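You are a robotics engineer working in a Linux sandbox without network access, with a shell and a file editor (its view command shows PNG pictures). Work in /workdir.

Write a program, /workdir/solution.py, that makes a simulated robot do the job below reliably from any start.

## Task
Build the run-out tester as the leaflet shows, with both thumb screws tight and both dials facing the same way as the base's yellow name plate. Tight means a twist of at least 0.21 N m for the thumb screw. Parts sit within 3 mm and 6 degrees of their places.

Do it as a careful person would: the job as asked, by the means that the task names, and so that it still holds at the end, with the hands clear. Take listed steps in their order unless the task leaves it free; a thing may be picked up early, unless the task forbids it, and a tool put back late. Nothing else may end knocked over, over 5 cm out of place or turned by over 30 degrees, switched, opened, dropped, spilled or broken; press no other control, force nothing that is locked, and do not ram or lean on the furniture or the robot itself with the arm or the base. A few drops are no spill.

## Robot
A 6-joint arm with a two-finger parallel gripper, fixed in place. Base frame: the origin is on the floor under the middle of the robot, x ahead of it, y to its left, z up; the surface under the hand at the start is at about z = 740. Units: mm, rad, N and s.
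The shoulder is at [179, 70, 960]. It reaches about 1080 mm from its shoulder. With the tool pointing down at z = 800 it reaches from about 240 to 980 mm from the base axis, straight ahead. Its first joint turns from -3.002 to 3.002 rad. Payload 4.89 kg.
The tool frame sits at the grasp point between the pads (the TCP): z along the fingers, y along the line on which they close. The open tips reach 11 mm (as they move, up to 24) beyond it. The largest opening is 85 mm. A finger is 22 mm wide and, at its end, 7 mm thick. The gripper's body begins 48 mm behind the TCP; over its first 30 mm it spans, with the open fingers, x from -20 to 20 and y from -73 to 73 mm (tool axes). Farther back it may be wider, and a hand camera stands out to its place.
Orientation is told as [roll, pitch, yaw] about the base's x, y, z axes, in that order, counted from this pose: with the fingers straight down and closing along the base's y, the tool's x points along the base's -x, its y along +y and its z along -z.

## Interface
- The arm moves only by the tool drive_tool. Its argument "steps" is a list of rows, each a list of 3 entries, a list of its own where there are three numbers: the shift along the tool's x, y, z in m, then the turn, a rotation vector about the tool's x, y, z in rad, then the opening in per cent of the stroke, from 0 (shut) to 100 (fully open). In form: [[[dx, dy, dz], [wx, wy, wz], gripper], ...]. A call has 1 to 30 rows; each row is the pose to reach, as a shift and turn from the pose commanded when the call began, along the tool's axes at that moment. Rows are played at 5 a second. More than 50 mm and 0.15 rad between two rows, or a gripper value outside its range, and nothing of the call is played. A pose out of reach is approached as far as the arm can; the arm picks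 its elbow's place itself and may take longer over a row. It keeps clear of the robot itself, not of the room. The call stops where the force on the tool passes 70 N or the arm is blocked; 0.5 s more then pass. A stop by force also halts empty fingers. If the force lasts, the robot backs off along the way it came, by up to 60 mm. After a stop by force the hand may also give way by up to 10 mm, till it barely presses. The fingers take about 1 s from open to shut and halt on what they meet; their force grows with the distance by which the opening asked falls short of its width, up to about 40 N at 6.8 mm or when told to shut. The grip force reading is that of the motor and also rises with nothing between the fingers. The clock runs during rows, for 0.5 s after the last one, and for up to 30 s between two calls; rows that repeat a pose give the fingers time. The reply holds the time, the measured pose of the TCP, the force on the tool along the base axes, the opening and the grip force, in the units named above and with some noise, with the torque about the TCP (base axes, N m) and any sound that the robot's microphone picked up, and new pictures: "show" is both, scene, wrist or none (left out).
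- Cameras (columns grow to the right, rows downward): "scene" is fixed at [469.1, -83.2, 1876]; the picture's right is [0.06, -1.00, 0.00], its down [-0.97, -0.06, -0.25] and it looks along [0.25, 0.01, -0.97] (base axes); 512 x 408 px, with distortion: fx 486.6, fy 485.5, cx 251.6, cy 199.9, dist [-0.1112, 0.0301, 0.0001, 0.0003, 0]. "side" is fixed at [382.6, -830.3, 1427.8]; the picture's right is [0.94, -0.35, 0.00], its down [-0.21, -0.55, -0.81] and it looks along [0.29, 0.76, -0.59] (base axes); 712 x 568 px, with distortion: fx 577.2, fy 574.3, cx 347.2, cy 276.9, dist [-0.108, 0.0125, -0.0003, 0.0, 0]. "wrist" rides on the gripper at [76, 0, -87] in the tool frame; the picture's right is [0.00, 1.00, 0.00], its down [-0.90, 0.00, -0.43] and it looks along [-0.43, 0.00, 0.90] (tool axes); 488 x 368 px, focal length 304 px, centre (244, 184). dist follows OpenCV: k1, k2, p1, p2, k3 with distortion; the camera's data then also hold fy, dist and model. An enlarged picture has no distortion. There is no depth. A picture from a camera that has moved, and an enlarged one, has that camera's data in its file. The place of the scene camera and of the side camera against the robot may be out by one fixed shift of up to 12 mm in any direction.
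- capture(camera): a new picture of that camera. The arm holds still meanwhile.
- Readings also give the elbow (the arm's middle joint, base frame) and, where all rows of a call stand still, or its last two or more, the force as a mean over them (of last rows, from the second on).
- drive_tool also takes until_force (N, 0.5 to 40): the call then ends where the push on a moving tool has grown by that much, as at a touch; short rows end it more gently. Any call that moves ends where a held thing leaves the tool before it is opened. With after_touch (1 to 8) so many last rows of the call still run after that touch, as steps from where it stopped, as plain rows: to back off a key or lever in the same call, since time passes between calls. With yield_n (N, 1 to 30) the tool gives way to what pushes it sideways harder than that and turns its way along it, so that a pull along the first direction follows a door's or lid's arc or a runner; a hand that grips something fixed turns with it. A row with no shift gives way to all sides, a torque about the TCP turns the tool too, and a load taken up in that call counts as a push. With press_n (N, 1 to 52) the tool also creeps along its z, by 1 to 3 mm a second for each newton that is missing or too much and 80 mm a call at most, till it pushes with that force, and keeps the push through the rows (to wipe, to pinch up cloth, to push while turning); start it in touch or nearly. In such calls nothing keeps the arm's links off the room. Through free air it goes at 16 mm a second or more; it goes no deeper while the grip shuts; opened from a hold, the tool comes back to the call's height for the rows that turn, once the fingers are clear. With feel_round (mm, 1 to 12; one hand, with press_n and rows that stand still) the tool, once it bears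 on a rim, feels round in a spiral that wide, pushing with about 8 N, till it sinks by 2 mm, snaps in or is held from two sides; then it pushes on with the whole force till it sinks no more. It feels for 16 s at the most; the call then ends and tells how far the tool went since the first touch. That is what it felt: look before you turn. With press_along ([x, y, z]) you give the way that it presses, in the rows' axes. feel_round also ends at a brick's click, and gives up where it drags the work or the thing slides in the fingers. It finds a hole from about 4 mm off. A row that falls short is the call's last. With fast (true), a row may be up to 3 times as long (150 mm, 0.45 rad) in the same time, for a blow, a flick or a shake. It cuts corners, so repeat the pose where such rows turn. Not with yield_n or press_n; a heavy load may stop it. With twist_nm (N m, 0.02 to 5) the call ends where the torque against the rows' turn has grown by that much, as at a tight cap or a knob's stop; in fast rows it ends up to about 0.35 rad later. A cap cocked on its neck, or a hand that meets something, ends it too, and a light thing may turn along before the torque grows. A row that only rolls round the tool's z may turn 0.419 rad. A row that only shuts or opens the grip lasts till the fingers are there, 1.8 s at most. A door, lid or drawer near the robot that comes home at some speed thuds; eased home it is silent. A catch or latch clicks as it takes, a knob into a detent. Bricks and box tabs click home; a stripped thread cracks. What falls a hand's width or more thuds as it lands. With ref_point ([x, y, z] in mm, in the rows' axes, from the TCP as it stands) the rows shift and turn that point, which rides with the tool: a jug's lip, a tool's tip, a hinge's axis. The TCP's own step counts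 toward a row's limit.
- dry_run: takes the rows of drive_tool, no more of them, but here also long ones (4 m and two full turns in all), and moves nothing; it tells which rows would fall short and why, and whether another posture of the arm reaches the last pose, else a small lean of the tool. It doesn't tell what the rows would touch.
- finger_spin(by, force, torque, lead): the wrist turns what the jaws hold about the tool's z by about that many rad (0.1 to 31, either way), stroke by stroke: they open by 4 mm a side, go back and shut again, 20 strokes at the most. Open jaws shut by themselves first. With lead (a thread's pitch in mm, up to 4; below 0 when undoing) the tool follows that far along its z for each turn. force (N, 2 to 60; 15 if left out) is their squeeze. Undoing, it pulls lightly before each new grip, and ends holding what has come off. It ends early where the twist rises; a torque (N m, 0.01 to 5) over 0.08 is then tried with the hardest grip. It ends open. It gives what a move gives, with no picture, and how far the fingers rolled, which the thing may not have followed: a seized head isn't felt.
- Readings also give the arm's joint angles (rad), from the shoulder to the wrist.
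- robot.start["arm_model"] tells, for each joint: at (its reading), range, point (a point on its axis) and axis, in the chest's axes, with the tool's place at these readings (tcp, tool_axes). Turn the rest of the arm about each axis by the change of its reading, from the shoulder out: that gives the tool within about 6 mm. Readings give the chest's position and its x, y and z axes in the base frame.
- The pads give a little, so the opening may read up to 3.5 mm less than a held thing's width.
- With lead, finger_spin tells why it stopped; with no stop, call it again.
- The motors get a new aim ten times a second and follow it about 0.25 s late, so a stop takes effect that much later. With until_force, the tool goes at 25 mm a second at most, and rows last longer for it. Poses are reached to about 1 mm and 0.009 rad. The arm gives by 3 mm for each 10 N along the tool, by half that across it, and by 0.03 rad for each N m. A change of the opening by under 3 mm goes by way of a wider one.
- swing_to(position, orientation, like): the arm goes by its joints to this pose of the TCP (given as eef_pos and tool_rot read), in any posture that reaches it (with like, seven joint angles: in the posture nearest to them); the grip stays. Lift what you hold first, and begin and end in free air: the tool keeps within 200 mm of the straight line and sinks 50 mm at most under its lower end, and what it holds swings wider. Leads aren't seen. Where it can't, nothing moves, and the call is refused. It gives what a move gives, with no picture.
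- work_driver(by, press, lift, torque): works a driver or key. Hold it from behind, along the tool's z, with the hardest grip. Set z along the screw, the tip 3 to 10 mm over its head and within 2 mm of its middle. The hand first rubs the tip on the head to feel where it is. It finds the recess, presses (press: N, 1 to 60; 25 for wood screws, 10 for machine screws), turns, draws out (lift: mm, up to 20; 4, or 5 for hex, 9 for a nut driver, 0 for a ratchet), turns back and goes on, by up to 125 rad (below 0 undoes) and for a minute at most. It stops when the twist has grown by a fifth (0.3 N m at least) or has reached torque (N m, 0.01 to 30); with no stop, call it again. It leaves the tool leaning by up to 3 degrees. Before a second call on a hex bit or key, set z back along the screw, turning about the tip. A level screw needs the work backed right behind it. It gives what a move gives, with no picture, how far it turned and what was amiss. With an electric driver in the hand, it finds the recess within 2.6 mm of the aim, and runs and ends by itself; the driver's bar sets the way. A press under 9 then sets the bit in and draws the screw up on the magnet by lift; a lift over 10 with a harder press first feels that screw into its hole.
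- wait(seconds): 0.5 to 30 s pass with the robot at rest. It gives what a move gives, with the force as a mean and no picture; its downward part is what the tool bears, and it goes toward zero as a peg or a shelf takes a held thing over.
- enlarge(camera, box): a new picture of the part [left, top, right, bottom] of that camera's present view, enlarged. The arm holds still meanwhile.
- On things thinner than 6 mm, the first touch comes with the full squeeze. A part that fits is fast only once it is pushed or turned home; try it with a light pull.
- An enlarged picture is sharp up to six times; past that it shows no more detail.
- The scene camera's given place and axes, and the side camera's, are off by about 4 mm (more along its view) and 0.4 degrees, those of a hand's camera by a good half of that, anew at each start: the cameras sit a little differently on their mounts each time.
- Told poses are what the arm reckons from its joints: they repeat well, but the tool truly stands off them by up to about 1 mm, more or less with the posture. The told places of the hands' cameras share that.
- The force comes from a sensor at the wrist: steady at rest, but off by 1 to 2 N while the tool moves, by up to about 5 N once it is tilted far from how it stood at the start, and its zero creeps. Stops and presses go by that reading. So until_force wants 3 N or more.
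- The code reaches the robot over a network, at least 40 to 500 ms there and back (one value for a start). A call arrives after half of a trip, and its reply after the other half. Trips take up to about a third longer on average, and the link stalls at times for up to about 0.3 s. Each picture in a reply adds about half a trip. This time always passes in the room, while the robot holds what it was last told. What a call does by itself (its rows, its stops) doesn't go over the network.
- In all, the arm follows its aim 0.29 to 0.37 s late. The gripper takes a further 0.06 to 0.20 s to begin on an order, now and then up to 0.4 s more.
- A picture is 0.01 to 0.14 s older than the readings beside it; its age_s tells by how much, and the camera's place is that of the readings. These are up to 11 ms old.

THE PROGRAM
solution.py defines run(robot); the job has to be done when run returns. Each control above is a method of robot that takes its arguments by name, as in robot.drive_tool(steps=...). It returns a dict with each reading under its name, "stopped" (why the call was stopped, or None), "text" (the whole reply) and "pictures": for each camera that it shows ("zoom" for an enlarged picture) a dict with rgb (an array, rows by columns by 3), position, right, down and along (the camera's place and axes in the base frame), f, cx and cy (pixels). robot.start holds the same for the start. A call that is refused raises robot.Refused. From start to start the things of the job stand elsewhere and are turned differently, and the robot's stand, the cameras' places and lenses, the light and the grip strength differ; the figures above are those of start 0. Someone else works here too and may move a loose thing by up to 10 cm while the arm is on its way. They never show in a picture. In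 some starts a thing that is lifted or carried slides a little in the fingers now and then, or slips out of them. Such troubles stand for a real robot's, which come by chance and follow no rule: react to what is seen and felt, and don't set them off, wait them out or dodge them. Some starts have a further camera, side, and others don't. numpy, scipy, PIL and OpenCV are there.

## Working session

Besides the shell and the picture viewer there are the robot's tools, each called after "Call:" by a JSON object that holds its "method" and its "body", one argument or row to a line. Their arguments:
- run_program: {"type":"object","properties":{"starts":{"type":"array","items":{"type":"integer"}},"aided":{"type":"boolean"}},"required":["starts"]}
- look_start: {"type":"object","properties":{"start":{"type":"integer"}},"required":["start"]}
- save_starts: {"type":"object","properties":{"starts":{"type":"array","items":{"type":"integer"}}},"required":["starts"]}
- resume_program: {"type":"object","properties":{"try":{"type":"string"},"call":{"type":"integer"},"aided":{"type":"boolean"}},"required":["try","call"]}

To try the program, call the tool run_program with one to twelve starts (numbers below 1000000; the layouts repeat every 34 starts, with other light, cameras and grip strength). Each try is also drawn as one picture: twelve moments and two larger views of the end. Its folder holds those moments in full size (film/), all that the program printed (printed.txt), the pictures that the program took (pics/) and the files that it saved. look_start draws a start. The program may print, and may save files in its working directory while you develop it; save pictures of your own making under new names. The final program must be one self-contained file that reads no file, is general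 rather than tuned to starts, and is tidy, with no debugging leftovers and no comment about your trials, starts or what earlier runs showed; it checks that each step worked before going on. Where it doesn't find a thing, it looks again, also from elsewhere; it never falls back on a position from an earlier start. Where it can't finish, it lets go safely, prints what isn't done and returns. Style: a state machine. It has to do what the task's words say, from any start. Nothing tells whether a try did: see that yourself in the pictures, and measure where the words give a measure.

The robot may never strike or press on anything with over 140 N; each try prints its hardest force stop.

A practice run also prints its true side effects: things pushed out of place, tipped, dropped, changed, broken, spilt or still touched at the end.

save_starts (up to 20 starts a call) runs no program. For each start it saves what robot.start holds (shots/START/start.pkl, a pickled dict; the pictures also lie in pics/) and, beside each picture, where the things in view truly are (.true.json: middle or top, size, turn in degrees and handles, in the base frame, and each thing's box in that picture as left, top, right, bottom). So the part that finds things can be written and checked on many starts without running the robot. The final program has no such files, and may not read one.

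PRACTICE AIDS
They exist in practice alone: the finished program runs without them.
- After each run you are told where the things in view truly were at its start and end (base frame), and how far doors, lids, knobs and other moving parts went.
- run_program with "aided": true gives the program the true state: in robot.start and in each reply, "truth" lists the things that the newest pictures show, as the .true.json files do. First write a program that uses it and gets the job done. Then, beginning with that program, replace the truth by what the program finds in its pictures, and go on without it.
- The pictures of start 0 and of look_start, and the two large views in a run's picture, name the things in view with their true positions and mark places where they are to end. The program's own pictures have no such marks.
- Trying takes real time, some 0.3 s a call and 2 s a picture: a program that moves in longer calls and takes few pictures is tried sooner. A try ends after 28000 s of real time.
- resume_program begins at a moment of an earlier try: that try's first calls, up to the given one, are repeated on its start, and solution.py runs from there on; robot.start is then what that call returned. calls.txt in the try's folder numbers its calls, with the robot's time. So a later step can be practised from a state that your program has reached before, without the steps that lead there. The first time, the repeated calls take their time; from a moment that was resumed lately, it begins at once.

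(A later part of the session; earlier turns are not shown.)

```bash
cd /workdir && cat src/c_vision.py src/e_arm.py
```

```text
# ---------------------------------------------------------------- fitting models to pictures

SIGHT_STEPS = np.r_[0.8, 1.6, 2.5, 3.5, np.arange(5, 30, 2.0), np.arange(30, 125, 4.0)]


def sample(image, uv):
    """Values of an image at picture coordinates, whose whole numbers are the pixels' corners."""
    flat = (uv.reshape(-1, 2) - 0.5).astype(np.float32)
    grid = np.pad(flat, ((0, -len(flat) % 512 + 512), (0, 0))).reshape(-1, 512, 2)
    values = cv2.remap(image, grid, None, cv2.INTER_LINEAR, borderMode=cv2.BORDER_REPLICATE)
    return values.reshape(-1, *image.shape[2:])[:len(flat)].reshape(*uv.shape[:-1], *image.shape[2:])


class View:
    """A pinhole picture, its camera's pose, and the things (shape, pose) that may hide others in it."""

    def __init__(self, rgb, T, f, centre, screens=()):
        self.rgb, self.T, self.f, self.centre = rgb, T, f, np.asarray(centre, float)
        self.size = np.array(rgb.shape[1::-1])
        self.screens = list(screens)

    @property
    def eye(self):
        return self.T[:3, 3]

    def project(self, points):
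        c = (points - self.eye) @ self.T[:3, :3]
        depth = np.maximum(c[..., 2], 1e-3)
        return c[..., :2] / depth[..., None] * self.f + self.centre, depth

    def on_level(self, uv, z):
        """The points of height z that are seen at these picture coordinates."""
        xy = (np.asarray(uv, float) - self.centre) / self.f
        rays = np.concatenate([xy, np.ones_like(xy[..., :1])], -1) @ self.T[:3, :3].T
        return self.eye + rays * (z - self.eye[2]) / rays[..., 2:]

    def cover(self, hulls, grow=0):
        """The mask of the pixels that convex bodies cover, grown by so many pixels."""
        mask = np.zeros(self.size[::-1], np.uint8)
        for points in hulls:
            uv, depth = self.project(points)
            if (depth > 10).sum() > 2:
                corners = cv2.convexHull(np.clip(uv[depth > 10], -2e4, 2e4).astype(np.int32))
                cv2.fillConvexPoly(mask, corners, 1)
                if grow:
                    cv2.polylines(mask, [corners], True, int(grow > 0), 2 * abs(grow))
        return mask > 0

    def frames(self, uv, margin=2):
        return np.all((uv > margin) & (uv < self.size - margin), -1)

    @cached_property
    def slopes(self):
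        """Gradients of the three colours along u and v, in units of the picture's grain or of a soft shadow."""
        image = cv2.GaussianBlur(self.rgb.astype(np.float32), (0, 0), 0.8)
        level = np.sqrt(cv2.blur(image.mean(2), (3, 3)) + 30)[..., None]
        du, dv = (cv2.Scharr(image, -1, *d) / (32 * level) for d in ((1, 0), (0, 1)))
        size = np.sqrt((du[::3, ::3] ** 2).sum(2))
        grain = np.clip(np.median(size[size > 0]) if size.any() else 0, 0.06, 0.1)
        return du / grain, dv / grain

    def unhidden(self, points, shape, T, screens=()):
        """Which points of a thing the camera can see."""
        seen = self.frames(self.project(points)[0])
        rays = points[:, None] + unit(self.eye - points)[:, None] * SIGHT_STEPS[:, None]
        middle = apply(T, shape.middle)
        sight = unit(self.eye - middle)
        for other, where in [(shape, T), *self.screens, *screens]:
            offset = apply(where, other.middle) - middle
            if norm(np.cross(offset, sight)) < shape.radius + other.radius:
                seen[seen] = ~other.inside(apply(inv(where), rays[seen])).any(1)
        return seen

    def outline(self, shape, T, screens=()):
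        """The visible edge samples of a thing: points and their normals in the picture."""
        points, tangents = shape.edges(apply(inv(T), self.eye))
        points, tangents = apply(T, points), tangents @ T[:3, :3].T
        uv, depth = self.project(points)
        along = (self.project(points + 0.1 * tangents)[0] - uv) * depth[:, None] / (0.1 * self.f)
        keep = self.unhidden(points, shape, T, screens) & (norm(along) > 0.2)
        return points[keep], unit(along[keep])[:, ::-1] * [1, -1]


class Probe:
    """The edges that a picture holds across the outline of a thing."""

    def __init__(self, view, shape, T, reach, screens=()):
        self.view = view
        points, self.normals = view.outline(shape, T, screens)
        self.local = apply(inv(T), points)
        self.uv, depth = view.project(points)
        self.pixel = depth / view.f
        half = int(np.clip(reach / np.median(self.pixel) if len(points) else 0, 4, 60))
        steps = np.arange(-half, half + 1.0)
        at = self.uv[:, None] + steps[:, None] * self.normals[:, None]
        du, dv = (sample(s, at) for s in view.slopes)
        nu, nv = self.normals.T[..., None, None]
        across = norm(du * nu + dv * nv)
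        strength = (across - 1.5 * norm(dv * nu - du * nv))[:, 1:-1] * view.frames(at[:, 1:-1])
        a, b, c = across[:, :-2], across[:, 1:-1], across[:, 2:]
        peaks = np.where((b >= a) & (b > c), np.clip(strength - 2, 0, None), 0)
        best = np.argsort(-peaks, 1)[:, :8]
        offsets = steps[1:-1] + 0.5 * (a - c) / np.minimum(a - 2 * b + c, -1e-6)
        self.offsets = np.take_along_axis(offsets, best, 1)
        peaks = np.take_along_axis(peaks, best, 1)
        self.weights = peaks / (peaks + 3)

    def match(self, T, blur):
        """For each sample: its point, the way across its edge, how far off the edge is, and the trust in that."""
        view, points = self.view, apply(T, self.local)
        uv, depth = view.project(points)
        misses = (self.offsets - ((uv - self.uv) * self.normals).sum(1)[:, None]) * self.pixel[:, None]
        width = np.maximum(blur, 0.7 * self.pixel)
        w = self.weights * np.exp(-0.5 * (misses / width[:, None]) ** 2)
        total = w.sum(1)
        across = np.c_[self.normals, -((uv - view.centre) * self.normals).sum(1) / view.f] @ view.T[:3, :3].T
        return points, across, (w * misses).sum(1) / (total + 1e-9), total / (total + 0.15) / width ** 2

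    def support(self, T):
        """For each sample, how well the picture bears it out, from 0 to 1."""
        uv = self.view.project(apply(T, self.local))[0]
        misses = self.offsets - ((uv - self.uv) * self.normals).sum(1)[:, None]
        width = np.maximum(0.3 / self.pixel, 0.9)[:, None]
        return (np.sqrt(self.weights) * np.exp(-0.5 * (misses / width) ** 2)).max(1, initial=0)


@dataclass
class Fit:
    T: np.ndarray
    score: float
    samples: int


def fit(shape, T, views, shift, tilt, reach=3.0, screens=()):
    """Refines a pose. shift and tilt tell how far it may be off along and about the views' x, y and z."""
    prior = np.diag(np.r_[np.broadcast_to(tilt, 3), np.broadcast_to(shift, 3)] ** -2.0) * 6
    start, first = T, apply(T, shape.middle)
    for blurs in ((reach, reach * 0.7, reach * 0.5, reach * 0.35), (reach * 0.3, reach * 0.2, 0.3), (0.25, 0.2, 0.2)):
        probes = [Probe(v, shape, T, 2.5 * blurs[0], screens) for v in views]
        for blur in np.repeat(blurs, 2):
            middle = apply(T, shape.middle)
            points, across, misses, trust = map(np.concatenate, zip(*(p.match(T, max(blur, 0.2)) for p in probes)))
            J = np.c_[np.cross(points - middle, across), across]
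            drift = np.r_[rotvec(T[:3, :3] @ start[:3, :3].T), middle - first]
            H = J.T @ (J * trust[:, None]) + prior
            if shape.round:
                H[:3, :3] += 1e6 * np.outer(T[:3, 2], T[:3, 2])
            step = np.linalg.solve(H, J.T @ (trust * misses) - prior @ drift)
            T = shifted(turned_about(T, middle, rot(step[:3])), step[3:])
    support = np.concatenate([p.support(T) for p in probes])
    return Fit(T, support.sum() / (len(support) + 5), len(support))


def fit_mount(things, reach=4.0):
    """Fits the error of a camera's given pose together with the things (shape, pose, views, free) that it saw.

    free tells whether a thing's pose is unknown; it stays upright. The views are corrected in place.
    Returns the correction, in the camera's own frame, and the fits.
    """
    error, poses = np.eye(4), [T for _, T, _, _ in things]
    size = 6 + 4 * len(things)
    prior = np.diag(np.r_[[0.006] * 3, [3.0] * 3, np.ravel([[1, 50, 50, 50] if t[3] else [1e-4] * 4 for t in things])] ** -2.0)
    for blurs in ((reach, reach * 0.7, reach * 0.5), (reach * 0.4, reach * 0.25, 0.6), (0.5, 0.4, 0.3), (0.3, 0.25, 0.2)):
        probes = [[Probe(v, shape, T, 2.5 * blurs[0]) for v in views] for (shape, _, views, _), T in zip(things, poses)]
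        for blur in np.repeat(blurs, 3):
            H, g = prior.copy(), np.zeros(size)
            g[:6] = -prior[:6, :6] @ np.r_[rotvec(error[:3, :3]), error[:3, 3]]
            for i, T in enumerate(poses):
                for probe in probes[i]:
                    points, across, misses, trust = probe.match(T, blur)
                    R = probe.view.T[:3, :3]
                    J = np.zeros((len(points), size))
                    J[:, :6] = -np.c_[np.cross(points - probe.view.eye, across) @ R, across @ R]
                    J[:, 6 + 4 * i:10 + 4 * i] = np.c_[np.cross(points - T[:3, 3], across)[:, 2], across]
                    trust = trust / max(len(points), 100) * 10
                    H += J.T @ (J * trust[:, None])
                    g += J.T @ (trust * misses)
            step = np.linalg.solve(H, g)
            change = pose(step[3:6], rot(step[:3]))
            error = error @ change
            for view in {v for _, _, views, _ in things for v in views}:
                view.T = view.T @ change
            poses = [shifted(turned_about(T, T[:3, 3], rot(s[0] * EZ)), s[1:]) for T, s in zip(poses, step[6:].reshape(-1, 4))]
    supports = [np.concatenate([p.support(T) for p in group]) for group, T in zip(probes, poses)]
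    return error, [Fit(T, s.sum() / (len(s) + 5), len(s)) for T, s in zip(poses, supports)]


# ---------------------------------------------------------------- the arm

UPPER_ARM, FOREARM, SIDESTEP, WRIST, HAND = 425.0, 392.0, 134.0, 100.0, 242.0
JOINT_LOW, JOINT_HIGH = np.array([(-2.9, 2.9), (-1.55, 1.85), (0.22, 2.7), (-1.05, 4.65), (0.35, 2.8), (-2.97, 2.97)]).T
TOOL_DOWN = np.diag([-1.0, 1.0, -1.0])
STROKE = 85.0
ROW_SHIFT, ROW_TURN = 42.0, 0.11
GIVE = 0.33


def dot(a, b):
    return (a * b).sum(-1)


def plane_axes(q1):
    """Outward along the arm's plane, and across it."""
    c, s = np.cos(q1), np.sin(q1)
    return np.stack([c, s, 0 * c], -1), np.stack([-s, c, 0 * c], -1)


class Linkage:
    """The arm's kinematics with the elbow up, for one pose or posture or for many."""

    def __init__(self, shoulder):
        self.shoulder = shoulder

    def joints(self, T):
        """The joint angles for a tool pose; not a number where it is out of reach."""
        x, z = T[..., :3, 0], T[..., :3, 2]
        w = T[..., :3, 3] - HAND * z - self.shoulder
        with np.errstate(invalid="ignore"):
            far = np.hypot(w[..., 0], w[..., 1])
            q1 = np.arctan2(w[..., 1], w[..., 0]) - np.arcsin(SIDESTEP / np.where(far > 200, far, np.nan))
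            out, across = plane_axes(q1)
            link = unit(np.cross(z, across))
            ahead, up = dot(w - WRIST * link, out), (w - WRIST * link)[..., 2]
            q3 = np.arccos((ahead ** 2 + up ** 2 - UPPER_ARM ** 2 - FOREARM ** 2) / (2 * UPPER_ARM * FOREARM))
            q2 = np.arctan2(ahead, up) - np.arctan2(FOREARM * np.sin(q3), UPPER_ARM + FOREARM * np.cos(q3))
            q4 = q2 + q3 + np.arctan2(link[..., 2], dot(link, out))
            q = np.stack([q1, q2, q3, q4, np.arccos(dot(z, across)), np.arctan2(dot(np.cross(x, link), z), -dot(link, x))], -1)
            return np.where(np.all((q > JOINT_LOW) & (q < JOINT_HIGH), -1, keepdims=True), q, np.nan)

    def chain(self, q):
        """The tool's pose, and points along the forearm and the wrist."""
        out, across = plane_axes(q[..., 0])
        q2, q3, q4, q5, q6 = (q[..., i, None] for i in range(1, 6))
        elbow = self.shoulder + UPPER_ARM * (np.sin(q2) * out + np.cos(q2) * EZ)
        wrist = elbow + FOREARM * (np.sin(q2 + q3) * out + np.cos(q2 + q3) * EZ)
        link = np.cos(q2 + q3 - q4) * out - np.sin(q2 + q3 - q4) * EZ
        centre = wrist + SIDESTEP * across + WRIST * link
        z = np.cos(q5) * across - np.sin(q5) * np.cross(link, across)
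        x = -np.cos(q6) * link - np.sin(q6) * np.cross(z, link)
        T = np.zeros((*q.shape[:-1], 4, 4))
        T[..., :3, :], T[..., 3, 3] = np.stack([x, np.cross(z, x), z, centre + HAND * z], -1), 1
        points = [wrist + share * (elbow - wrist) for share in np.linspace(0, 1, 8)]
        points += [wrist + side * across for side in (-10, 45, 90, 145)]
        points += [centre + along * link for along in (-50, 12)] + [centre + along * z for along in (-12, 45, 80)]
        return T, np.stack(points, -2)


def tip_reach(width):
    """How far the fingertips stand out beyond the TCP at an opening."""
    return np.sqrt(57.5 ** 2 - (width / 2 - 5.7) ** 2) - 33


def hand_boxes(width):
    """Boxes (low and high corner) round the half of the hand with positive y; the first two are the finger."""
    y, tip = width / 2, tip_reach(width)
    return np.array([[(-11, y, tip - 20), (11, y + 7.5, tip)], [(-11.5, y, tip - 38), (11.5, y + 14, tip - 20)],
                     [(-14, y + 2, tip - 57), (14, y + 31, tip - 33)], [(-20, y + 3, -50), (20, y + 31, tip - 40)],
                     [(-20, 0, -95), (20, 73, -48)], [(-38, 0, -160), (38, 40, -80)], [(-65, 0, -135), (82, 22, -100)],
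                     [(61, 0, -120), (103, 20, -79)]])


@lru_cache(64)
def hand_shape(width):
    """The fingers as a thing that hides others from the hand camera."""
    boxes = hand_boxes(width)[:4] + [[-0.8, -0.3, 0], [0.8, 1, 0.8]]
    return Shape("hand", "black", [Block(high - low, step=20, at=pose([0, side * (low[1] + high[1]) / 2, low[2]]))
                                   for (low, high), side in product(boxes, (-1, 1))], spacing=20.0)


class Arm:
    """Moves the tool to poses in the base frame and keeps the latest readings."""

    def __init__(self, robot):
        self.robot, start = robot, robot.start
        self.linkage = Linkage(np.add(start["chest position"], start["arm_model"]["point"][0]))
        self.read(start)
        self.goal, self.opening, self.in_step = self.T, self.width, True
        self.lens = view_of(start["pictures"]["wrist"])
        self.mount = inv(self.T) @ self.lens.T

    def read(self, reply):
        self.T = pose(reply["eef_pos"], Rotation.from_euler("xyz", reply["tool_rot"]).as_matrix() @ TOOL_DOWN)
        self.q = np.delete(reply["joint angles"], 2)
        self.width, self.force = reply["width"], np.array(reply["contact_force"])
        self.stopped, self.text = reply["stopped"], reply["text"]

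    def drive(self, poses, rest=1, **options):
        """Plays poses as rows. Tells whether all were played."""
        poses = [*poses, *[poses[-1]] * rest]
        while poses:
            steps = [inv(self.goal) @ T for T in poses[:30]]
            count = max(1, np.argmax([norm(rotvec(s[:3, :3])) > 2.4 for s in steps] + [True]))
            rows = [[(s[:3, 3] / 1000).tolist(), rotvec(s[:3, :3]).tolist(), float(100 * self.opening / STROKE)]
                    for s in steps[:count]]
            self.read(self.robot.drive_tool(steps=rows, **options))
            way, self.goal, poses = unit((poses[-1] - self.goal)[:3, 3]), poses[count - 1], poses[count:]
            if self.stopped and "until_force" in options:
                self.goal = shifted(self.goal, way * dot(way, (self.T - self.goal)[:3, 3]))
            elif self.stopped:
                self.goal = self.T
            if self.stopped:
                self.in_step = False
                return False
        return True

    def settle(self):
        """Brings the pose that the rows count from in line with the readings; for use in free air."""
        self.goal, self.in_step = between(self.goal, self.T, 0.5 if self.in_step else 1.0), True

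    def line(self, T, step=25.0, **options):
        """Moves the tool straight to a pose."""
        distance, angle = gap(self.goal, T)
        count = int(max(distance / step, angle / ROW_TURN)) + 1
        return self.drive([between(self.goal, T, (i + 1) / count) for i in range(count)], **options)

    def rise(self, height):
        """Lifts the tool straight up, slowly at first."""
        heights = [h for h in (2, 5, 9, 15, 24, *range(36, int(height), 15)) if h < height] + [height]
        done = self.drive([shifted(self.goal, h * EZ) for h in heights], rest=2)
        self.settle()
        return done

    def press(self, force, **options):
        """Pushes straight down, and eases off again. Returns the tool's pose under the push."""
        self.drive([self.goal], rest=6, press_n=force, press_along=(-self.goal[2, :3]).tolist(), **options)
        pushed, self.in_step = self.T, False
        self.goal = shifted(self.T, -GIVE * self.force[2] * EZ)
        self.line(pushed, 2.0, rest=0)
        return pushed

    def grip(self, opening):
        if abs(opening - self.opening) > 0.5:
            self.opening = float(np.clip(opening, 0, STROKE))
            self.drive([self.goal], rest=0)

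    def spin(self, **options):
        self.read(self.robot.finger_spin(**options))
        self.goal, self.opening, self.in_step = self.T, self.width, False

    def photo(self, points=None, margin=12.0):
        """A picture of the hand camera, enlarged round these points if any are given."""
        lens = View(self.lens.rgb, self.T @ self.mount, self.lens.f, self.lens.centre)
        size, corner = lens.size, np.zeros(2)
        if points is not None:
            uv, depth = lens.project(points)
            room = margin * lens.f / np.median(depth)
            low, high = np.clip(uv.min(0) - room, 0, size), np.clip(uv.max(0) + room, 0, size)
            size = lens.size * np.clip(((high - low) / lens.size).max(), 0.2, 1)
            corner = np.clip((low + high - size) / 2, 0, lens.size - size)
        if size[0] > 0.9 * lens.size[0]:
            picture = self.robot.capture(camera="wrist")["pictures"]["wrist"]
        else:
            picture = self.robot.enlarge(camera="wrist", box=[int(c) for c in (*corner, *(corner + size))])["pictures"]["zoom"]
        hand = hand_shape(round(self.width + 1.5 * (self.opening < self.width - 3)))
        return View(picture["rgb"], lens.T, picture["f"], (picture["cx"], picture["cy"]), [(hand, self.T)])

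    def scene_map(self):
        whole = self.robot.capture(camera="scene")["pictures"]["scene"]
        return stitch(whole, [view_of(self.robot.enlarge(camera="scene", box=box)["pictures"]["zoom"])
                              for box in tile_boxes(whole)])
```

```bash
cd /workdir && cat src/d_survey.py
```

```text
# ---------------------------------------------------------------- finding things on the table

TABLE_Z = 740.0
MAP_X, MAP_Y, MAP_PIXEL = (300.0, 1160.0), (-780.0, 620.0), 0.7
TABLE_COLOUR = np.array([180.0, 171.0, 152.0])
BEARINGS = 12


def to_pixels(picture, points):
    """Where points show in a fixed camera's whole picture, with its lens distortion."""
    d = points - picture["position"]
    xy = np.stack([d @ picture["right"], d @ picture["down"]], -1) / (d @ picture["along"])[..., None]
    k1, k2 = picture.get("dist", (0, 0))[:2]
    r2 = (xy ** 2).sum(-1, keepdims=True)
    return xy * (1 + k1 * r2 + k2 * r2 ** 2) * [picture["f"], picture.get("fy", picture["f"])] + [picture["cx"], picture["cy"]]


def view_of(picture):
    axes = Rotation.from_matrix(np.c_[picture["right"], picture["down"], picture["along"]]).as_matrix()
    return View(picture["rgb"], pose(picture["position"], axes), picture["f"], (picture["cx"], picture["cy"]))


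def table_grid(step):
    xs, ys = np.arange(MAP_X[1], MAP_X[0], -step) - step / 2, np.arange(MAP_Y[1], MAP_Y[0], -step) - step / 2
    return np.stack(np.broadcast_arrays(xs[:, None], ys, TABLE_Z), -1)


def tile_boxes(picture):
    """Boxes of a fixed camera's picture that, enlarged, cover the table at the map's scale."""
    size = np.array(picture["rgb"].shape[1::-1])
    uv = to_pixels(picture, table_grid(10.0)[3:-3, 3:-3].reshape(-1, 3))
    uv = uv[np.all((uv > 0) & (uv < size), 1)]
    box = size * MAP_PIXEL * picture["f"] / (picture["position"][2] - TABLE_Z)
    corners = product(*(spaced(a, max(a, b - s), s - 8) for a, b, s in zip(uv.min(0), uv.max(0), box)))
    return [[int(c) for c in (*at, *(at + box))] for at in np.array(list(corners))
            if np.all((uv > at + 4) & (uv < at + box - 4), 1).sum() > 10]


def stitch(whole, tiles):
    """One view, looking straight down from the camera's place, with the table's colour made standard."""
    grid = table_grid(MAP_PIXEL)
    total, weight = np.zeros(grid.shape, np.float32), np.zeros(grid.shape[:2], np.float32)
    for tile in tiles:
        uv = tile.project(grid[::8, ::8])[0]
        rows, columns = np.nonzero(tile.frames(uv))
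        if len(rows):
            inner = grid[8 * rows, 8 * columns]
            gain = np.median((sample(whole["rgb"], to_pixels(whole, inner)) + 1.0) / (sample(tile.rgb, uv[rows, columns]) + 1.0), 0)
            area = np.s_[max(8 * rows.min() - 8, 0):8 * rows.max() + 8, max(8 * columns.min() - 8, 0):8 * columns.max() + 8]
            uv = tile.project(grid[area])[0]
            w = np.clip(np.minimum(uv, tile.size - uv).min(-1) - 1, 0, 30) ** 3
            total[area] += sample(tile.rgb, uv) * gain * w[..., None]
            weight[area] += w
    rgb = total / np.maximum(weight, 1e-6)[..., None]
    middle = (weight > 0) & (abs(grid[..., 0] - 680) < 220) & (abs(grid[..., 1] + 60) < 400)
    rgb = (rgb * TABLE_COLOUR / np.median(rgb[middle], 0)).astype(np.float32)
    eye = np.asarray(whole["position"], float)
    centre = (MAP_Y[1] - eye[1]) / MAP_PIXEL, (MAP_X[1] - eye[0]) / MAP_PIXEL
    return View(rgb, pose(eye, np.c_[-EY, -EX, -EZ]), (eye[2] - TABLE_Z) / MAP_PIXEL, centre)


def in_standard_colours(view, things, gain):
    """A hand camera's view with the table's colour made standard, and the gain that did it; gain is a first guess."""
    bare = ~view.cover([h for t in things for h in t.shape.hulls(t.T)] + [h for s, T in view.screens for h in s.hulls(T)], 6)
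    if gain is not None:
        bare &= colour_masks((view.rgb * gain).astype(np.float32))["table"]
    if bare.mean() > 0.05 or gain is None:
        gain = TABLE_COLOUR / np.median(view.rgb[bare], 0)
    return View((view.rgb * gain).astype(np.float32), view.T, view.f, view.centre, view.screens), gain


def colour_masks(rgb):
    """Which pixels have which of the things' colours, once the table's colour is standard."""
    h, s, v = cv2.split(cv2.cvtColor(cv2.GaussianBlur(rgb, (0, 0), 0.8), cv2.COLOR_RGB2HSV))
    beige = (h > 25) & (h < 60) & (s > 0.095) & (s < 0.27)
    return {"black": (v < 90) & (v > 3) & (s < 0.55) & ~(beige & (v > 72)),
            "red": ((h < 12) | (h > 345)) & (s > 0.5) & (v > 45),
            "orange": (h > 12) & (h < 34) & (s > 0.72) & (v > 140),
            "brass": (h > 34) & (h < 60) & (s > 0.38) & (v > 55),
            "wood": (h > 18) & (h < 38) & (s > 0.36) & (s < 0.75) & (v > 70),
            "blue": (h > 200) & (h < 235) & (s > 0.5) & (v > 45),
            "slate": (h > 180) & (h < 250) & (s > 0.07) & (s < 0.42) & (v > 50) & (v < 160),
            "white": (s < 0.1) & (v > 175),
            "steel": ((s < 0.085) | (h > 90) & (h < 300) & (s < 0.2)) & (v > 40),
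            "table": beige & (v > 72)}


class Responses:
    """For each of a few bearings, how near each pixel of a view is to an edge of that bearing."""

    def __init__(self, view, spread):
        self.view = view
        du, dv = view.slopes
        uu, vv, uv = (du * du).sum(2), (dv * dv).sum(2), (du * dv).sum(2)
        size, angle = np.sqrt(uu + vv), 0.5 * np.arctan2(2 * uv, uu - vv)
        grid = np.stack(np.meshgrid(*(np.arange(n) + 0.5 for n in view.size)), -1)
        across = np.stack([np.cos(angle), np.sin(angle)], -1)
        crest = (size >= sample(size, grid + across)) & (size >= sample(size, grid - across))
        self.edges = np.where(crest, np.clip((size - 2.5) / 5, 0, 1), 0).astype(np.float32)
        self.angle, self.spread = angle, spread
        self.maps = np.zeros((BEARINGS, *size.shape), np.float32)
        self.refresh(np.s_[:, :])

    def refresh(self, area):
        for k in range(BEARINGS):
            aligned = self.edges[area] * np.cos(self.angle[area] - k * np.pi / BEARINGS) ** 10
            near = cv2.GaussianBlur(aligned.astype(np.float32), (0, 0), self.spread) * 2.5 * self.spread
            self.maps[k][area] = np.minimum(near, 1)

    def forget(self, mask):
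        """Takes the edges under a mask out."""
        if mask.any():
            x, y, w, h = cv2.boundingRect(mask.astype(np.uint8))
            self.edges[mask] = 0
            self.refresh(np.s_[max(y - 12, 0):y + h + 12, max(x - 12, 0):x + w + 12])

    def scores(self, shape, T, shifts, screens=()):
        """How well the thing's outline meets edges, for each of these shifts of it."""
        view = self.view
        points, normals = view.outline(shape, T, screens)
        every = len(points) // 160 + 1
        points, normals = points[::every], normals[::every]
        middle = apply(T, shape.middle)
        moves = np.rint(view.project(middle + shifts)[0] - view.project(middle)[0]).astype(int)
        at = np.floor(view.project(points)[0]).astype(int) + moves[:, None]
        u, v = np.clip(at[..., 0], 0, view.size[0] - 1), np.clip(at[..., 1], 0, view.size[1] - 1)
        k = np.rint(np.arctan2(normals[:, 1], normals[:, 0]) / np.pi * BEARINGS).astype(int) % BEARINGS
        return self.maps[k, v, u].sum(1) / (len(points) + 8)


def search(shape, poses, responses, radius, step, count=3, screens=()):
    """The best few of these poses, each at its best level shift."""
    shifts, found = level_shifts(radius, step), []
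    for T in poses:
        scores = np.mean([r.scores(shape, T, shifts, screens) for r in responses], 0)
        found.append(Fit(shifted(T, shifts[scores.argmax()]), scores.max(), 0))
    return sorted(found, key=lambda f: -f.score)[:count]


def lying(pitch):
    return rot((90 - pitch) * DEG * EY)


UPRIGHT, UPTURNED = np.eye(3), rot(np.pi * EX)

# The ways in which a thing comes to rest: (rotation, the turns about the vertical that differ, their step).
RESTS = {
    BASE: [(UPRIGHT, 360, 1.5)], BRIDGE: [(UPRIGHT, 180, 1.5)], CRADLE: [(UPRIGHT, 180, 3)],
    SCREW_RACK: [(UPRIGHT, 360, 2)], PIN_RACK: [(UPRIGHT, 360, 2)],
    VEE: [(UPRIGHT, 180, 6), (lying(0), 360, 8), (UPTURNED, 180, 8), (rot(90 * DEG * EX), 360, 8)],
    DOWEL: [(UPRIGHT, 1, 1), (lying(0), 180, 8)],
    BAR: [(lying(0), 180, 1.5)],
    STOP: [(UPRIGHT, 1, 1), (lying(0), 360, 6), (UPTURNED, 1, 1)],
    PILLAR: [(UPRIGHT, 1, 1), (lying(0), 360, 5)],
    COLLAR: [(UPRIGHT, 1, 1), (UPTURNED, 1, 1), (lying(0), 360, 12)],
    BUSH: [(UPRIGHT, 1, 1), (UPTURNED, 1, 1), (lying(0), 360, 12), (lying(16), 360, 12)],
    PIN: [(UPRIGHT, 1, 1), (lying(0), 360, 6), (lying(8), 360, 6), (UPTURNED, 1, 1)],
    SCREW: [(lying(6), 360, 3), (UPTURNED, 1, 1)],
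    DIAL: [(rot(-90 * DEG * EX), 360, 3), (rot(90 * DEG * EX), 360, 4)],
}


def resting(shape, R, at, level):
    """The pose with this rotation whose middle is over a point and whose lowest point is at a level."""
    middle = R @ shape.middle
    return pose([at[0] - middle[0], at[1] - middle[1], level - (shape.points @ R[2]).min()], R)


def rest_rotations(shape, kinds=slice(None)):
    return [rot(a * DEG * EZ) @ R for R, span, step in RESTS[shape][kinds] for a in np.arange(0, span, step)]


def grown(mask, pixels):
    disc = cv2.getStructuringElement(cv2.MORPH_ELLIPSE, (2 * abs(pixels) + 1,) * 2)
    return (cv2.dilate if pixels > 0 else cv2.erode)(mask.astype(np.uint8), disc) > 0


def blobs(mask, least):
    """The pixel coordinates of each patch of a mask that has at least that many pixels, largest first."""
    _, labels, stats, _ = cv2.connectedComponentsWithStats(mask.astype(np.uint8))
    found = [np.argwhere(labels[y:y + h, x:x + w] == i)[:, ::-1] + [x + 0.5, y + 0.5]
             for i, (x, y, w, h, area) in enumerate(stats) if i and area >= least]
    return sorted(found, key=len, reverse=True)


def level_shifts(radius, step):
    line = np.arange(-np.floor(radius / step), np.floor(radius / step) + 1) * step
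    return np.array([(x, y, 0) for x, y in product(line, line) if np.hypot(x, y) <= radius])


class Chart:
    """A view from above, in standard colours, and what the things found in it so far explain."""

    def __init__(self, view):
        self.pixel = view.project(view.on_level(view.size / 2, TABLE_Z + 10))[1] / view.f
        self.view, self.masks, self.responses = view, colour_masks(view.rgb), Responses(view, max(1.2, 0.5 / self.pixel))
        self.explained = grown(~view.rgb.any(2), 3)
        for shape, T in view.screens:
            self.explained |= view.cover(shape.hulls(T), 5)
        self.responses.forget(self.explained)
        self.things, self.evidence, self.accounts = [], {}, {}

    def table_outline(self):
        uv = np.vstack(blobs(grown(self.masks["table"] & ~self.explained, -4), 20000))
        return self.view.on_level(cv2.convexHull(uv.astype(np.float32))[:, 0], TABLE_Z)

    def keep_to(self, table):
        self.explained |= ~self.view.cover([table])

    def explain(self, thing):
        """Takes a thing out of the view, but for what lies on top of a flat one."""
        view, shape, T = self.view, thing.shape, thing.T
        mask = view.cover(shape.hulls(T), round(2.8 / self.pixel))
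        if shape in DECKS:
            block = shape.solids[0]
            own = [ring([x, y, block.size[2]], r + c, [], 3.0)[:, :3] for x, y, r, c in block.holes]
            own = view.cover([apply(T, points) for points in own + [NAME_PLATE] * (shape is BASE)], round(1.5 / self.pixel))
            own |= self.masks[shape.colour] | self.masks["steel"] & (shape.colour == "white")
            mask &= own | ~view.cover([apply(T, block.hulls[0][1::2])], -2)
        self.explained |= mask
        self.responses.forget(grown(mask, -2) | mask & ~grown(~self.explained & ~self.masks["table"], 3))
        self.things.append(thing)
        self.evidence = {}

    def patches(self, colour, least):
        mask = self.masks[colour] & ~self.explained
        return blobs(grown(grown(grown(mask, 1), -2), 1), least)

    def tints(self, shape, T):
        """Points of a thing that show its colour, and its bare ones. Steel mirrors the table but where it faces up."""
        points, normals = apply(T, shape.points), shape.normals @ T[:3, :3].T
        facing, up = (unit(self.view.eye - points) * normals).sum(1) > 0.3, normals[:, 2] > 0.6
        groups = {shape.colour: shape.painted & (up if shape.colour == "steel" else True), "any": ~shape.painted & up}
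        return {colour: np.random.default_rng(0).permutation(points[facing & group])[:120]
                for colour, group in groups.items() if (facing & group).any()}

    def likeness(self, tints, shifts):
        """How far the points have their colours, from -1 to 1, for each of these shifts."""
        view, table, scores = self.view, self.masks["table"], []
        for colour, points in tints.items():
            if colour not in self.evidence:
                signs = np.where(self.masks.get(colour, ~table), 1, np.where(table, -1, -0.4)) * ~self.explained
                self.evidence[colour] = cv2.GaussianBlur(signs.astype(np.float32), (0, 0), 1.0)
            middle = points.mean(0)
            at = view.project(points)[0] + (view.project(middle + shifts)[0] - view.project(middle)[0])[:, None]
            scores.append(sample(self.evidence[colour], at).mean(1))
        return np.mean(scores or [np.zeros(len(shifts))], 0)

    def levels(self, uv):
        """The heights on which a thing that shows at these pixels may rest."""
        found = [TABLE_Z]
        for deck in (t for t in self.things if t.shape in DECKS):
            top = deck.T[2, 3] + DECKS[deck.shape]
            local = apply(inv(deck.T), self.view.on_level(uv, top + 8))
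            if np.all(abs(local[:, :2]) < deck.shape.high[:2] + 6, 1).mean() > 0.25:
                found.append(top)
        return found

    def guesses(self, shape, uv, rotations):
        """Poses of a shape that put its colour on a patch, the likeliest first."""
        found = []
        for level, R in product(self.levels(uv), rotations):
            T = resting(shape, R, self.view.on_level(uv.mean(0), level), level)
            tints = self.tints(shape, T)
            if shape.colour in tints:
                points = tints[shape.colour]
                patch = self.view.on_level(uv, points[:, 2].mean()) - points.mean(0)
                excess = norm(patch - patch.mean(0)).max() - norm(points - points.mean(0)).max()
                shifts = patch.mean(0) + level_shifts(3 + abs(excess), max(1.2, abs(excess) / 9))
                if excess > 15:
                    shifts = np.vstack([shifts, patch[::len(patch) // 500 + 1]])
                scores = self.likeness(tints, shifts)
                found.append((scores.max(), shifted(T, shifts[scores.argmax()])))
        return sorted(found, key=lambda f: -f[0])

    def rating(self, shape, T, shifts=np.zeros((1, 3))):
        return 0.7 * self.responses.scores(shape, T, shifts) + 0.3 * self.likeness(self.tints(shape, T), shifts)

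    def explain_patch(self, shape, uv, rotations):
        """The pose of a shape that best accounts for a patch of its colour."""
        guesses, shifts, best = self.guesses(shape, uv, rotations), level_shifts(5.0, np.clip(1.5 * self.pixel, 0.5, 0.7)), Fit(np.eye(4), 0, 0)
        rated = []
        for likeness, T in guesses[:150]:
            if likeness > max(guesses[0][0] - 0.35, -0.2):
                scores = self.rating(shape, T, shifts)
                rated.append((scores.max(), shifted(T, shifts[scores.argmax()])))
        for score, T in sorted(rated, key=lambda r: -r[0])[:8 if shape.radius > 80 else 3]:
            fitted = fit(shape, T, [self.view], (3, 3, 0.01), (1e-4, 1e-4, 0.05), 2.0).T
            best = max(best, Fit(T, score, 0), Fit(fitted, self.rating(shape, fitted)[0] + 0.01, 0),
                       key=lambda f: f.score)
        return best

    def find(self, shape, rotations, allowed=lambda T: True):
        """The likeliest place of a shape in what is left of the view."""
        least, most = PATCH_AREAS[shape]
        found = [Fit(np.eye(4), 0, 0)]
        for uv in [p for p in self.patches(shape.colour, least / self.pixel ** 2) if len(p) * self.pixel ** 2 < most][:14]:
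            key = shape, len(rotations), len(uv), *uv[0]
            if key not in self.accounts:
                self.accounts[key] = self.explain_patch(shape, uv, rotations)
            found += [self.accounts[key]] * bool(allowed(self.accounts[key].T))
        return max(found, key=lambda f: f.score)

    def find_leaflet(self):
        """The leaflet is where the edges are densest; it leans away from the robot."""
        near_paper = cv2.blur(self.masks["table"].astype(np.float32), (101, 101))
        density = cv2.blur(self.responses.edges * near_paper, (401, 201))
        at = self.view.on_level(np.unravel_index(density.argmax(), density.shape)[::-1], TABLE_Z + 100)
        poses = [pose([at[0] - 60, at[1], TABLE_Z], rot(a * DEG * EZ) @ rot(lean * DEG * EY))
                 for a, lean in product(np.arange(-20, 20.1, 1.0), (-4, 0, 4))]
        rough = search(LEAFLET, poses, [Responses(self.view, 3.5)], 140, 3.5, 6)
        return max((fit(LEAFLET, f.T, [self.view], (5, 5, 1), (1e-4, 0.05, 0.03), 5.0) for f in rough), key=lambda f: f.score)


# Flat things on which others may lie, with the height of their tops.
DECKS = {BASE: BASE_TOP, BRIDGE: 12.0, CRADLE: 10.0, SCREW_RACK: 45.0, PIN_RACK: 22.0}
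# The least and the most area of its colour that a thing may show, merged with others or partly hidden.
PATCH_AREAS = {BASE: (8000, 60000), BRIDGE: (1200, 15000), SCREW_RACK: (4000, 25000), PIN_RACK: (5000, 25000),
               CRADLE: (500, 9000), DIAL: (400, 3500), VEE: (500, 9000), SCREW: (200, 6000), COLLAR: (90, 2000),
               PIN: (90, 2000), STOP: (100, 3000), BUSH: (80, 3000), PILLAR: (100, 4000), BAR: (120, 4000), DOWEL: (20, 1200)}


def fit_leaning(shape, T, views):
    """The pose of a thing that may lie on or against others, from its pose as the first view has it."""
    middle, responses = apply(T, shape.middle), [Responses(v, 0.6 * v.f / norm(v.eye - apply(T, shape.middle))) for v in views]
    sight, step = unit(views[0].eye - middle), min(2.5 / shape.radius, 6 * DEG)
    rises = np.arange(TABLE_Z - apply(T, shape.points)[:, 2].min() - 1, 50, 0.8)
    shifts = (level_shifts(1.7, 0.8)[:, None] + rises[:, None] * sight / sight[2]).reshape(-1, 3)
    tilts = level_shifts(26 * DEG, step)
    if shape.round and abs(T[2, 2]) < 0.7:
        tilts = np.outer(np.arange(-30 * DEG, 30 * DEG, step / 2), unit(np.cross(EZ, T[:3, 2])))
    elif shape is BRIDGE:
        tilts = np.outer(np.arange(-8 * DEG, 8 * DEG, step / 2), T[:3, 1])
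    found = []
    for tilt in tilts:
        P = turned_about(T, middle, rot(tilt))
        scores = np.mean([r.scores(shape, P, shifts) for r in responses], 0)
        scores[apply(P, shape.points)[:, 2].min() + shifts[:, 2] < TABLE_Z - 2.5] = 0
        found.append((scores.max(), shifted(P, shifts[scores.argmax()])))
    return max((fit(shape, P, views, 3, 0.1, 2.0) for _, P in sorted(found, key=lambda f: -f[0])[:5]), key=lambda f: f.score)
```

```bash
cd /workdir && cat src/f_plan.py
```

```text
# ---------------------------------------------------------------- choosing grasps and ways

STANDOFF = 55.0
MOST_TILT = 60 * DEG
LINK_RADIUS = 56.0


def on_axis(low, high):
    return spaced((0, 0, low), (0, 0, high), 1.0)


def on_face(a, b):
    return np.array(list(product(*(spaced(p, q, 2.5) for p, q in zip(a, b)))))


# Where a part can be gripped: the points between the pads, the line of closing, the width, and spots with their costs.
GRIPS = {
    DOWEL: [(on_axis(1.5, 30.5), EY, 12, {(0, 0, 26): 0})],
    BAR: [(on_axis(1, 175), EY, 12, {(0, 0, 88 + z): abs(z) / 25 for z in (0, -18, 18, -36, 36, -65, 65)})],
    STOP: [(on_axis(14, 57), EY, 16, {(0, 0, 49): 0, (0, 0, 35): 0.3})],
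    PILLAR: [(on_axis(1.5, 64.5), EY, 26, {(0, 0, 54): 0, (0, 0, 38): 0.3})],
    COLLAR: [(on_axis(3.7, 12.3), EY, 26, {(0, 0, 9): 0})],
    BUSH: [(on_axis(11, 19.3), EY, 20, {(0, 0, 16): 0})],
    PIN: [(on_axis(36, 56), EY, 20, {(0, 0, 48): 0})],
    SCREW: [(on_axis(101.5, 114.5), EY, 29.6, {(0, 0, 108): 0}), (on_axis(20, 94), EY, 8, {(0, 0, 78): 1.5})],
    VEE: [(on_face((0, -12, 2), (0, 12, 24)), EX, 24, {(0, 0, 20): 0}),
          (on_face((-11, 0, 2), (11, 0, 33)), EY, 62, {(0, 0, 24): 0.5})],
    BRIDGE: [(on_face((-90, 0, 0.5), (90, 0, 11.5)), EY, 29.6, {(x, 0, 7): abs(x) / 15 for x in (0, -20, 20, -45, 45)})],
    DIAL: [(spaced((0, -9, DIAL_CENTRE), (0, 5, DIAL_CENTRE), 1.0), rot(a * DEG * EY) @ EX, 50, {(0, -4, DIAL_CENTRE): abs(a) / 100})
           for a in (0, -20, 20, -40, 40, -60, 60)]
    + [(on_face((-15, 0, 55), (15, 0, 85)) - 1.25 * EY, EY, 17.5, {(0, -1.25, 78): 0.3})],
}


@lru_cache(None)
def grasps_of(shape):
    """The grasps of a part: the tool's poses in the part's frame, their widths and their costs."""
    spots = np.array(list(product((0, -3, 3, -6, 6, -8, 8), (2.5, 4, 5.5, 7, 9, 12))))
    poses, widths, costs = [], [], []
    for contact, closing, width, anchors in GRIPS[shape]:
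        ideal = min(16, norm(np.ptp(contact, axis=0)))
        for (anchor, extra), sign, angle in product(anchors.items(), (1,) if shape.round else (1, -1), np.arange(0, 360, 7.5)):
            y = sign * closing
            z = rot(angle * DEG * y) @ unit(y * y[2] - EZ)
            R = np.c_[np.cross(y, z), y, z]
            local = (contact[norm(contact - anchor) < 30] - anchor) @ R
            for x, depth in spots:
                inside = np.minimum(11 - abs(local[:, 0] + x), depth - local[:, 2])
                length = norm(np.ptp(local[inside > 0.5], axis=0)) if inside.max() > 3 else 0
                if length >= min(7, 0.75 * ideal):
                    poses.append(pose(anchor - R @ [x, 0, tip_reach(width) - depth], R))
                    widths.append(width)
                    costs.append(extra + 3 * max(0, 1 - inside.max() / 8) + 3 * max(0, 1 - length / ideal)
                                 + 0.03 * abs(x) + 0.01 * abs(depth - 9))
    return np.array(poses), np.array(widths), np.array(costs)


def twins(shape, T):
    """The poses in which a part looks as it does in this one."""
    if shape.round:
        level = unit(np.cross(EZ, T[:3, 2])) if abs(T[2, 2]) < 0.9 else T[:3, 1]
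        T = T @ turn(np.arctan2(-level @ T[:3, 0], level @ T[:3, 1]) * EZ)
    poses = [T @ turn(a * DEG * EZ) for a in range(0, 360, 10 if shape.round else 180 if shape in (VEE, BRIDGE) else 360)]
    if shape in (DOWEL, BAR):
        poses += [P @ pose(2 * shape.middle, UPTURNED) for P in poses]
    return np.array(poses)


def box_distances(points, boxes):
    """For each point, the distance to the nearest box."""
    outside = np.maximum(np.maximum(boxes[:, None, 0] - points, points - boxes[:, None, 1]), 0)
    return np.sqrt(np.einsum("ijk,ijk->ij", outside, outside).min(0))


def hand_distances(points, T, width):
    local = (points - T[:3, 3]) @ T[:3, :3]
    local[:, 1] = abs(local[:, 1])
    return box_distances(local, hand_boxes(width))


def hand_lowest(T, width, boxes=slice(None)):
    """The height of the hand's lowest corner, for one pose or many."""
    b = hand_boxes(width)[boxes]
    up = T[..., 2, :3] * np.where((T[..., 2, 1:2] > 0) & (EY > 0), -1, 1)
    return T[..., 2, 3] + (up @ b.mean(1).T - abs(up) @ (b[:, 1] - b[:, 0]).T / 2).min(-1)


class Room:
    """The things on the table as points to keep clear of."""

    def __init__(self, linkage, things):
        self.linkage, self.things = linkage, things
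        self.points = np.vstack([np.zeros((1, 3))] + [t.points for t in things])
        self.owners = np.concatenate([[0]] + [np.full(len(t.shape.points), i + 1) for i, t in enumerate(things)])
        self.coarse = np.unique(np.floor(self.points / 7), axis=0, return_index=True)[1]
        self.tree = cKDTree(self.points[self.coarse])

    def link_clearance(self, links):
        return min(self.tree.query(links)[0].min(), links[:, 2].min() - TABLE_Z) - LINK_RADIUS

    def clearance(self, q, width, held=None):
        """How far arm, hand and held thing (shape, pose in the tool) are from all things, and how high the lowest of them is."""
        T, links = self.linkage.chain(q)
        near = self.tree.data[self.tree.query_ball_point(T[:3, 3], 230)]
        clear, low = hand_distances(near, T, width).min(initial=100), hand_lowest(T, width)
        if held:
            points = apply(T @ held[1], held[0].points[::7])
            clear, low = min(clear, self.tree.query(points)[0].min()), min(low, points[:, 2].min())
        return min(clear, self.link_clearance(links), low - TABLE_Z), low - TABLE_Z

    def raised(self, q, height):
        angle = height / max(norm((self.linkage.chain(q)[0][:3, 3] - self.linkage.shoulder)[:2]), 400)
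        return np.clip(q - angle * np.array([0, 1, 0, 1, 0, 0]), JOINT_LOW, JOINT_HIGH)

    def rows(self, knots):
        """Postures along a way through these, a row apart, with a gentle start and end."""
        fine = np.vstack([knots[:1]] + [spaced(a, b, 0.01)[1:] for a, b in zip(knots, knots[1:])] + [knots[-1:]])
        T = self.linkage.chain(fine)[0]
        turns = np.linalg.norm(np.diff(T[:, :3, :3], axis=0), axis=(1, 2)) / np.sqrt(2)
        way = np.r_[0, np.cumsum(np.maximum(norm(np.diff(T[:, :3, 3], axis=0)) / ROW_SHIFT, turns / ROW_TURN) + 1e-9)]
        speeds = np.minimum(1, 0.35 * np.minimum(*(np.arange(1, int(way[-1]) + 4)[::k] for k in (1, -1))))
        at = np.cumsum(speeds) / speeds.sum() * way[-1]
        return np.stack([np.interp(at, way, joint) for joint in fine.T], 1)

    def route(self, start, end, width, held=None):
        """Tool poses of a way between two postures that rises clear of everything, or None."""
        ends = [(self.linkage.chain(q)[0][:3, 3], *self.clearance(q, width, held)) for q in (start, end)]
        best, best_poses = -np.inf, None
        for lifts in sorted(product((0, 70, 150, 260), repeat=2), key=sum):
            postures = self.rows([start, self.raised(start, lifts[0]), self.raised(end, lifts[1]), end])
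            poses, slack = self.linkage.chain(postures)[0], 0
            for q, T in zip(postures, poses):
                clear, low = self.clearance(q, width, held)
                wanted = np.min([(30, 100)] + [(c - 3 + 0.25 * d, h - 6 + 0.4 * d)
                                               for p, c, h in ends for d in [norm((T[:3, 3] - p)[:2])]], 0)
                slack = min(slack, clear - wanted[0], (low - wanted[1]) / 3)
                if clear < min(6, ends[0][1] - 1, ends[1][1] - 1) or slack < best:
                    slack = -np.inf
                    break
            if slack > best:
                best, best_poses = slack, poses
            if best >= 0:
                break
        return best_poses

    def viewpoint(self, target, distance, slant, mount, q, width, avoid=None):
        """A tool pose from which the camera sees a point at about that slant, and not along the direction to avoid."""
        sights = [-EZ] + [np.sin(s) * heading(a) - np.cos(s) * EZ
                          for s, a in product(np.arange(10, 51, 10) * DEG, np.arange(0, 360, 20) * DEG)]
        options = []
        for sight in sights:
            eye = target - distance * sight
            along = np.clip((self.tree.data - target) @ -sight, 25, distance)
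            hidden = np.clip(1 - norm(self.tree.data - target + along[:, None] * sight).min() / 22, 0, 1)
            cost = 3 * abs(angle_between(sight, -EZ) - slant) + 5 * hidden
            cost += 0 if avoid is None else 6 * max(0, 35 * DEG - angle_between(sight, avoid))
            poses = np.array([pose(eye, align(EZ, sight) @ rot(a * DEG * EZ)) @ inv(mount) for a in range(0, 360, 20)])
            options += [(cost + 0.2 * norm(p - q) + max(0, 0.9 + T[2, 2]), T, p) for T, p in zip(poses, self.linkage.joints(poses))
                        if np.isfinite(p[0]) and -T[2, 2] > np.cos(MOST_TILT)]
        return next((T for _, T, p in sorted(options, key=lambda o: o[0]) if self.clearance(p, width)[0] > 30), None)


@dataclass
class Stance:
    """The tool's pose and opening where it takes or leaves a part."""
    cost: float
    T: np.ndarray
    opening: float


class Site:
    """A part in a pose, and how well the hand can get at it there with each grasp.

    plays are the openings beyond the part's width, with their costs. The fingers must stay
    over the floor, and the hand must be able to rise by so much.
    """

    def __init__(self, room, shape, T, plays, floor=TABLE_Z, rise=STANDOFF):
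        self.room, self.shape, self.T, self.plays = room, shape, T, plays
        self.grasps, self.widths, _ = grasps_of(shape)
        self.twins, self.stances, self.trials = twins(shape, T), {}, 0
        up = np.einsum("sj,gj->gs", self.twins[:, 2, :3], -self.grasps[:, :3, 2])
        g, s = np.nonzero(up > np.cos(MOST_TILT))
        poses = self.twins[s] @ self.grasps[g]
        over = np.zeros(len(g))
        for width in np.unique(self.widths):
            mine = self.widths[g] == width
            over[mine] = np.min([hand_lowest(poses[mine], w, slice(2)) - floor for w in (width, width + max(plays))]
                                + [hand_lowest(poses[mine], width, slice(2, None)) - TABLE_Z - 6], 0)
        g, s, poses, over = (a[over > 1.0] for a in (g, s, poses, over))
        q, above = room.linkage.joints(poses), room.linkage.joints(poses + pose(rise * EZ) - np.eye(4))
        cost = (1.5 * (np.arccos(np.minimum(up[g, s], 1)) / MOST_TILT) ** 2 + 0.6 * np.clip(3 - over, 0, None)
                + 3 * np.clip(0.5 - np.minimum(q[:, 2], above[:, 2]), 0, None) + 0.04 * q[:, 5] ** 2 + 3 * abs(poses[:, 2, 1]))
        self.bounds = np.full(up.shape, np.inf)
        self.bounds[g, s] = np.nan_to_num(cost, nan=np.inf)
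        self.least = self.bounds.min(1)
        far = norm(room.points - apply(T, shape.middle)) - shape.radius
        keep = far < 45
        keep[room.coarse] |= far[room.coarse] < 170
        self.points, self.owners = room.points[keep], room.owners[keep]
        self.starts = np.unique(self.owners, return_index=True)[1]
        self.allowance = np.clip((far[keep] - 30) / 10, 0, 4) + 6 * np.array([0] + [t.shape is LEAFLET for t in room.things])[self.owners]
        self.own = apply(T, shape.points)

    def crowding(self, T, opening):
        """The cost of the hand's nearness to other things on its way down to a pose."""
        self.trials += 1
        nearest = np.full(len(self.starts), np.inf)
        for rise in (0, 14, 34):
            above = shifted(T, rise * EZ)
            if len(self.starts):
                nearest = np.minimum(nearest, np.minimum.reduceat(hand_distances(self.points, above, opening) - self.allowance, self.starts))
            if nearest.min(initial=9) < 1.2 or hand_distances(self.own, above, opening).min() < 1.5:
                return np.inf
        if self.room.link_clearance(self.room.linkage.chain(self.room.linkage.joints(T))[1]) < 6:
            return np.inf
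        return 2 * (np.clip((8 - nearest) / 6.8, 0, None) ** 2).sum()

    def stance(self, g):
        """The best way to stand at the part with grasp number g."""
        if g not in self.stances:
            best = Stance(np.inf, None, 0)
            if hand_distances(self.shape.points, self.grasps[g], self.widths[g] + 1.2).min() > 0.2:
                for s, (play, extra) in product(np.argsort(self.bounds[g]), self.plays.items()):
                    if self.bounds[g, s] + extra < best.cost - 0.1:
                        T, opening = self.twins[s] @ self.grasps[g], min(self.widths[g] + play, STROKE)
                        best = min(best, Stance(self.bounds[g, s] + extra + self.crowding(T, opening), T, opening), key=lambda o: o.cost)
            self.stances[g] = best
        return self.stances[g]


TAKING, LEAVING = {16: 0, 10: 0.5, 6: 1.5}, {10: 0, 6: 0.4}


@dataclass
class Move:
    """One grasp that takes a part from one site to another."""
    cost: float
    grasp: int
    width: float
    take: Stance
    target: np.ndarray


def best_move(source, target, patience=4000):
    """The cheapest move between two sites that a bounded search finds, or None."""
    own = grasps_of(source.shape)[2]
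    bounds, best = own + source.least + target.least, None
    limit = source.trials + target.trials + patience
    order = np.argsort(bounds + np.random.default_rng(0).exponential(0.25, len(bounds)) * (bounds > bounds.min() + 0.3))
    for g in order[np.isfinite(bounds[order])]:
        if source.trials + target.trials > limit:
            break
        if bounds[g] < (best.cost - 0.1 if best else np.inf) and np.isfinite(source.stance(g).cost):
            cost = own[g] + source.stance(g).cost + target.stance(g).cost
            if cost < (best.cost if best else np.inf):
                best = Move(cost, g, source.widths[g], source.stance(g), target.T)
                limit = min(limit, source.trials + target.trials + patience // 4)
    return best


def free_spots(room, table, radius):
    """Points on the table with room round them for a thing of that radius, the handiest first."""
    grid = np.array([(x, y, TABLE_Z) for x, y in product(range(400, 900, 20), range(-560, 500, 20))])
    edge = np.array([cv2.pointPolygonTest(table[:, :2].astype(np.float32), p[:2], True) for p in grid]) - radius
    space = cKDTree(room.tree.data[:, :2]).query(grid[:, :2])[0] - radius
    cost = np.clip(110 - space, 0, None) + 0.25 * abs(norm((grid - room.linkage.shoulder)[:, :2]) - 560) + np.clip(70 - edge, 0, None)
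    spots = []
    for i in np.argsort(cost):
        if space[i] > 25 and edge[i] > 30 and all(norm(grid[i] - p) > 120 for p in spots):
            spots.append(grid[i])
    return spots


def staging_poses(shape, spot):
    """Poses in which a part can be put down at a spot, by kind of rest: as it is built in, then on its side."""
    for R, span, _ in RESTS[shape][:1 if shape in (SCREW, BAR, BRIDGE, DIAL) else 2]:
        yield [resting(shape, rot(a * DEG * EZ) @ R, spot, TABLE_Z) for a in range(0, span, 30)]


def staging_move(source, target, table):
    """The cheapest move to a free spot from which the target, if there is one, can be reached, and the cost of both."""
    room, shape, detour = source.room, source.shape, None
    for spot in free_spots(room, table, shape.radius)[:3]:
        options = []
        for kind, poses in enumerate(staging_poses(shape, spot)):
            for T in poses:
                site = Site(room, shape, T, LEAVING)
                move = best_move(source, site, 400)
                onward = move and target and best_move(site, target, 400)
                if move and (onward or not target):
                    options.append((move.cost + (onward.cost if onward else 0) + 2 * kind, move))
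                elif move and angle_between(T[:3, 2], EZ) < angle_between(source.T[:3, 2], EZ) - 0.5:
                    detour = detour or (20, move)
            if options:
                return min(options, key=lambda o: o[0])
    return detour or (np.inf, None)
```

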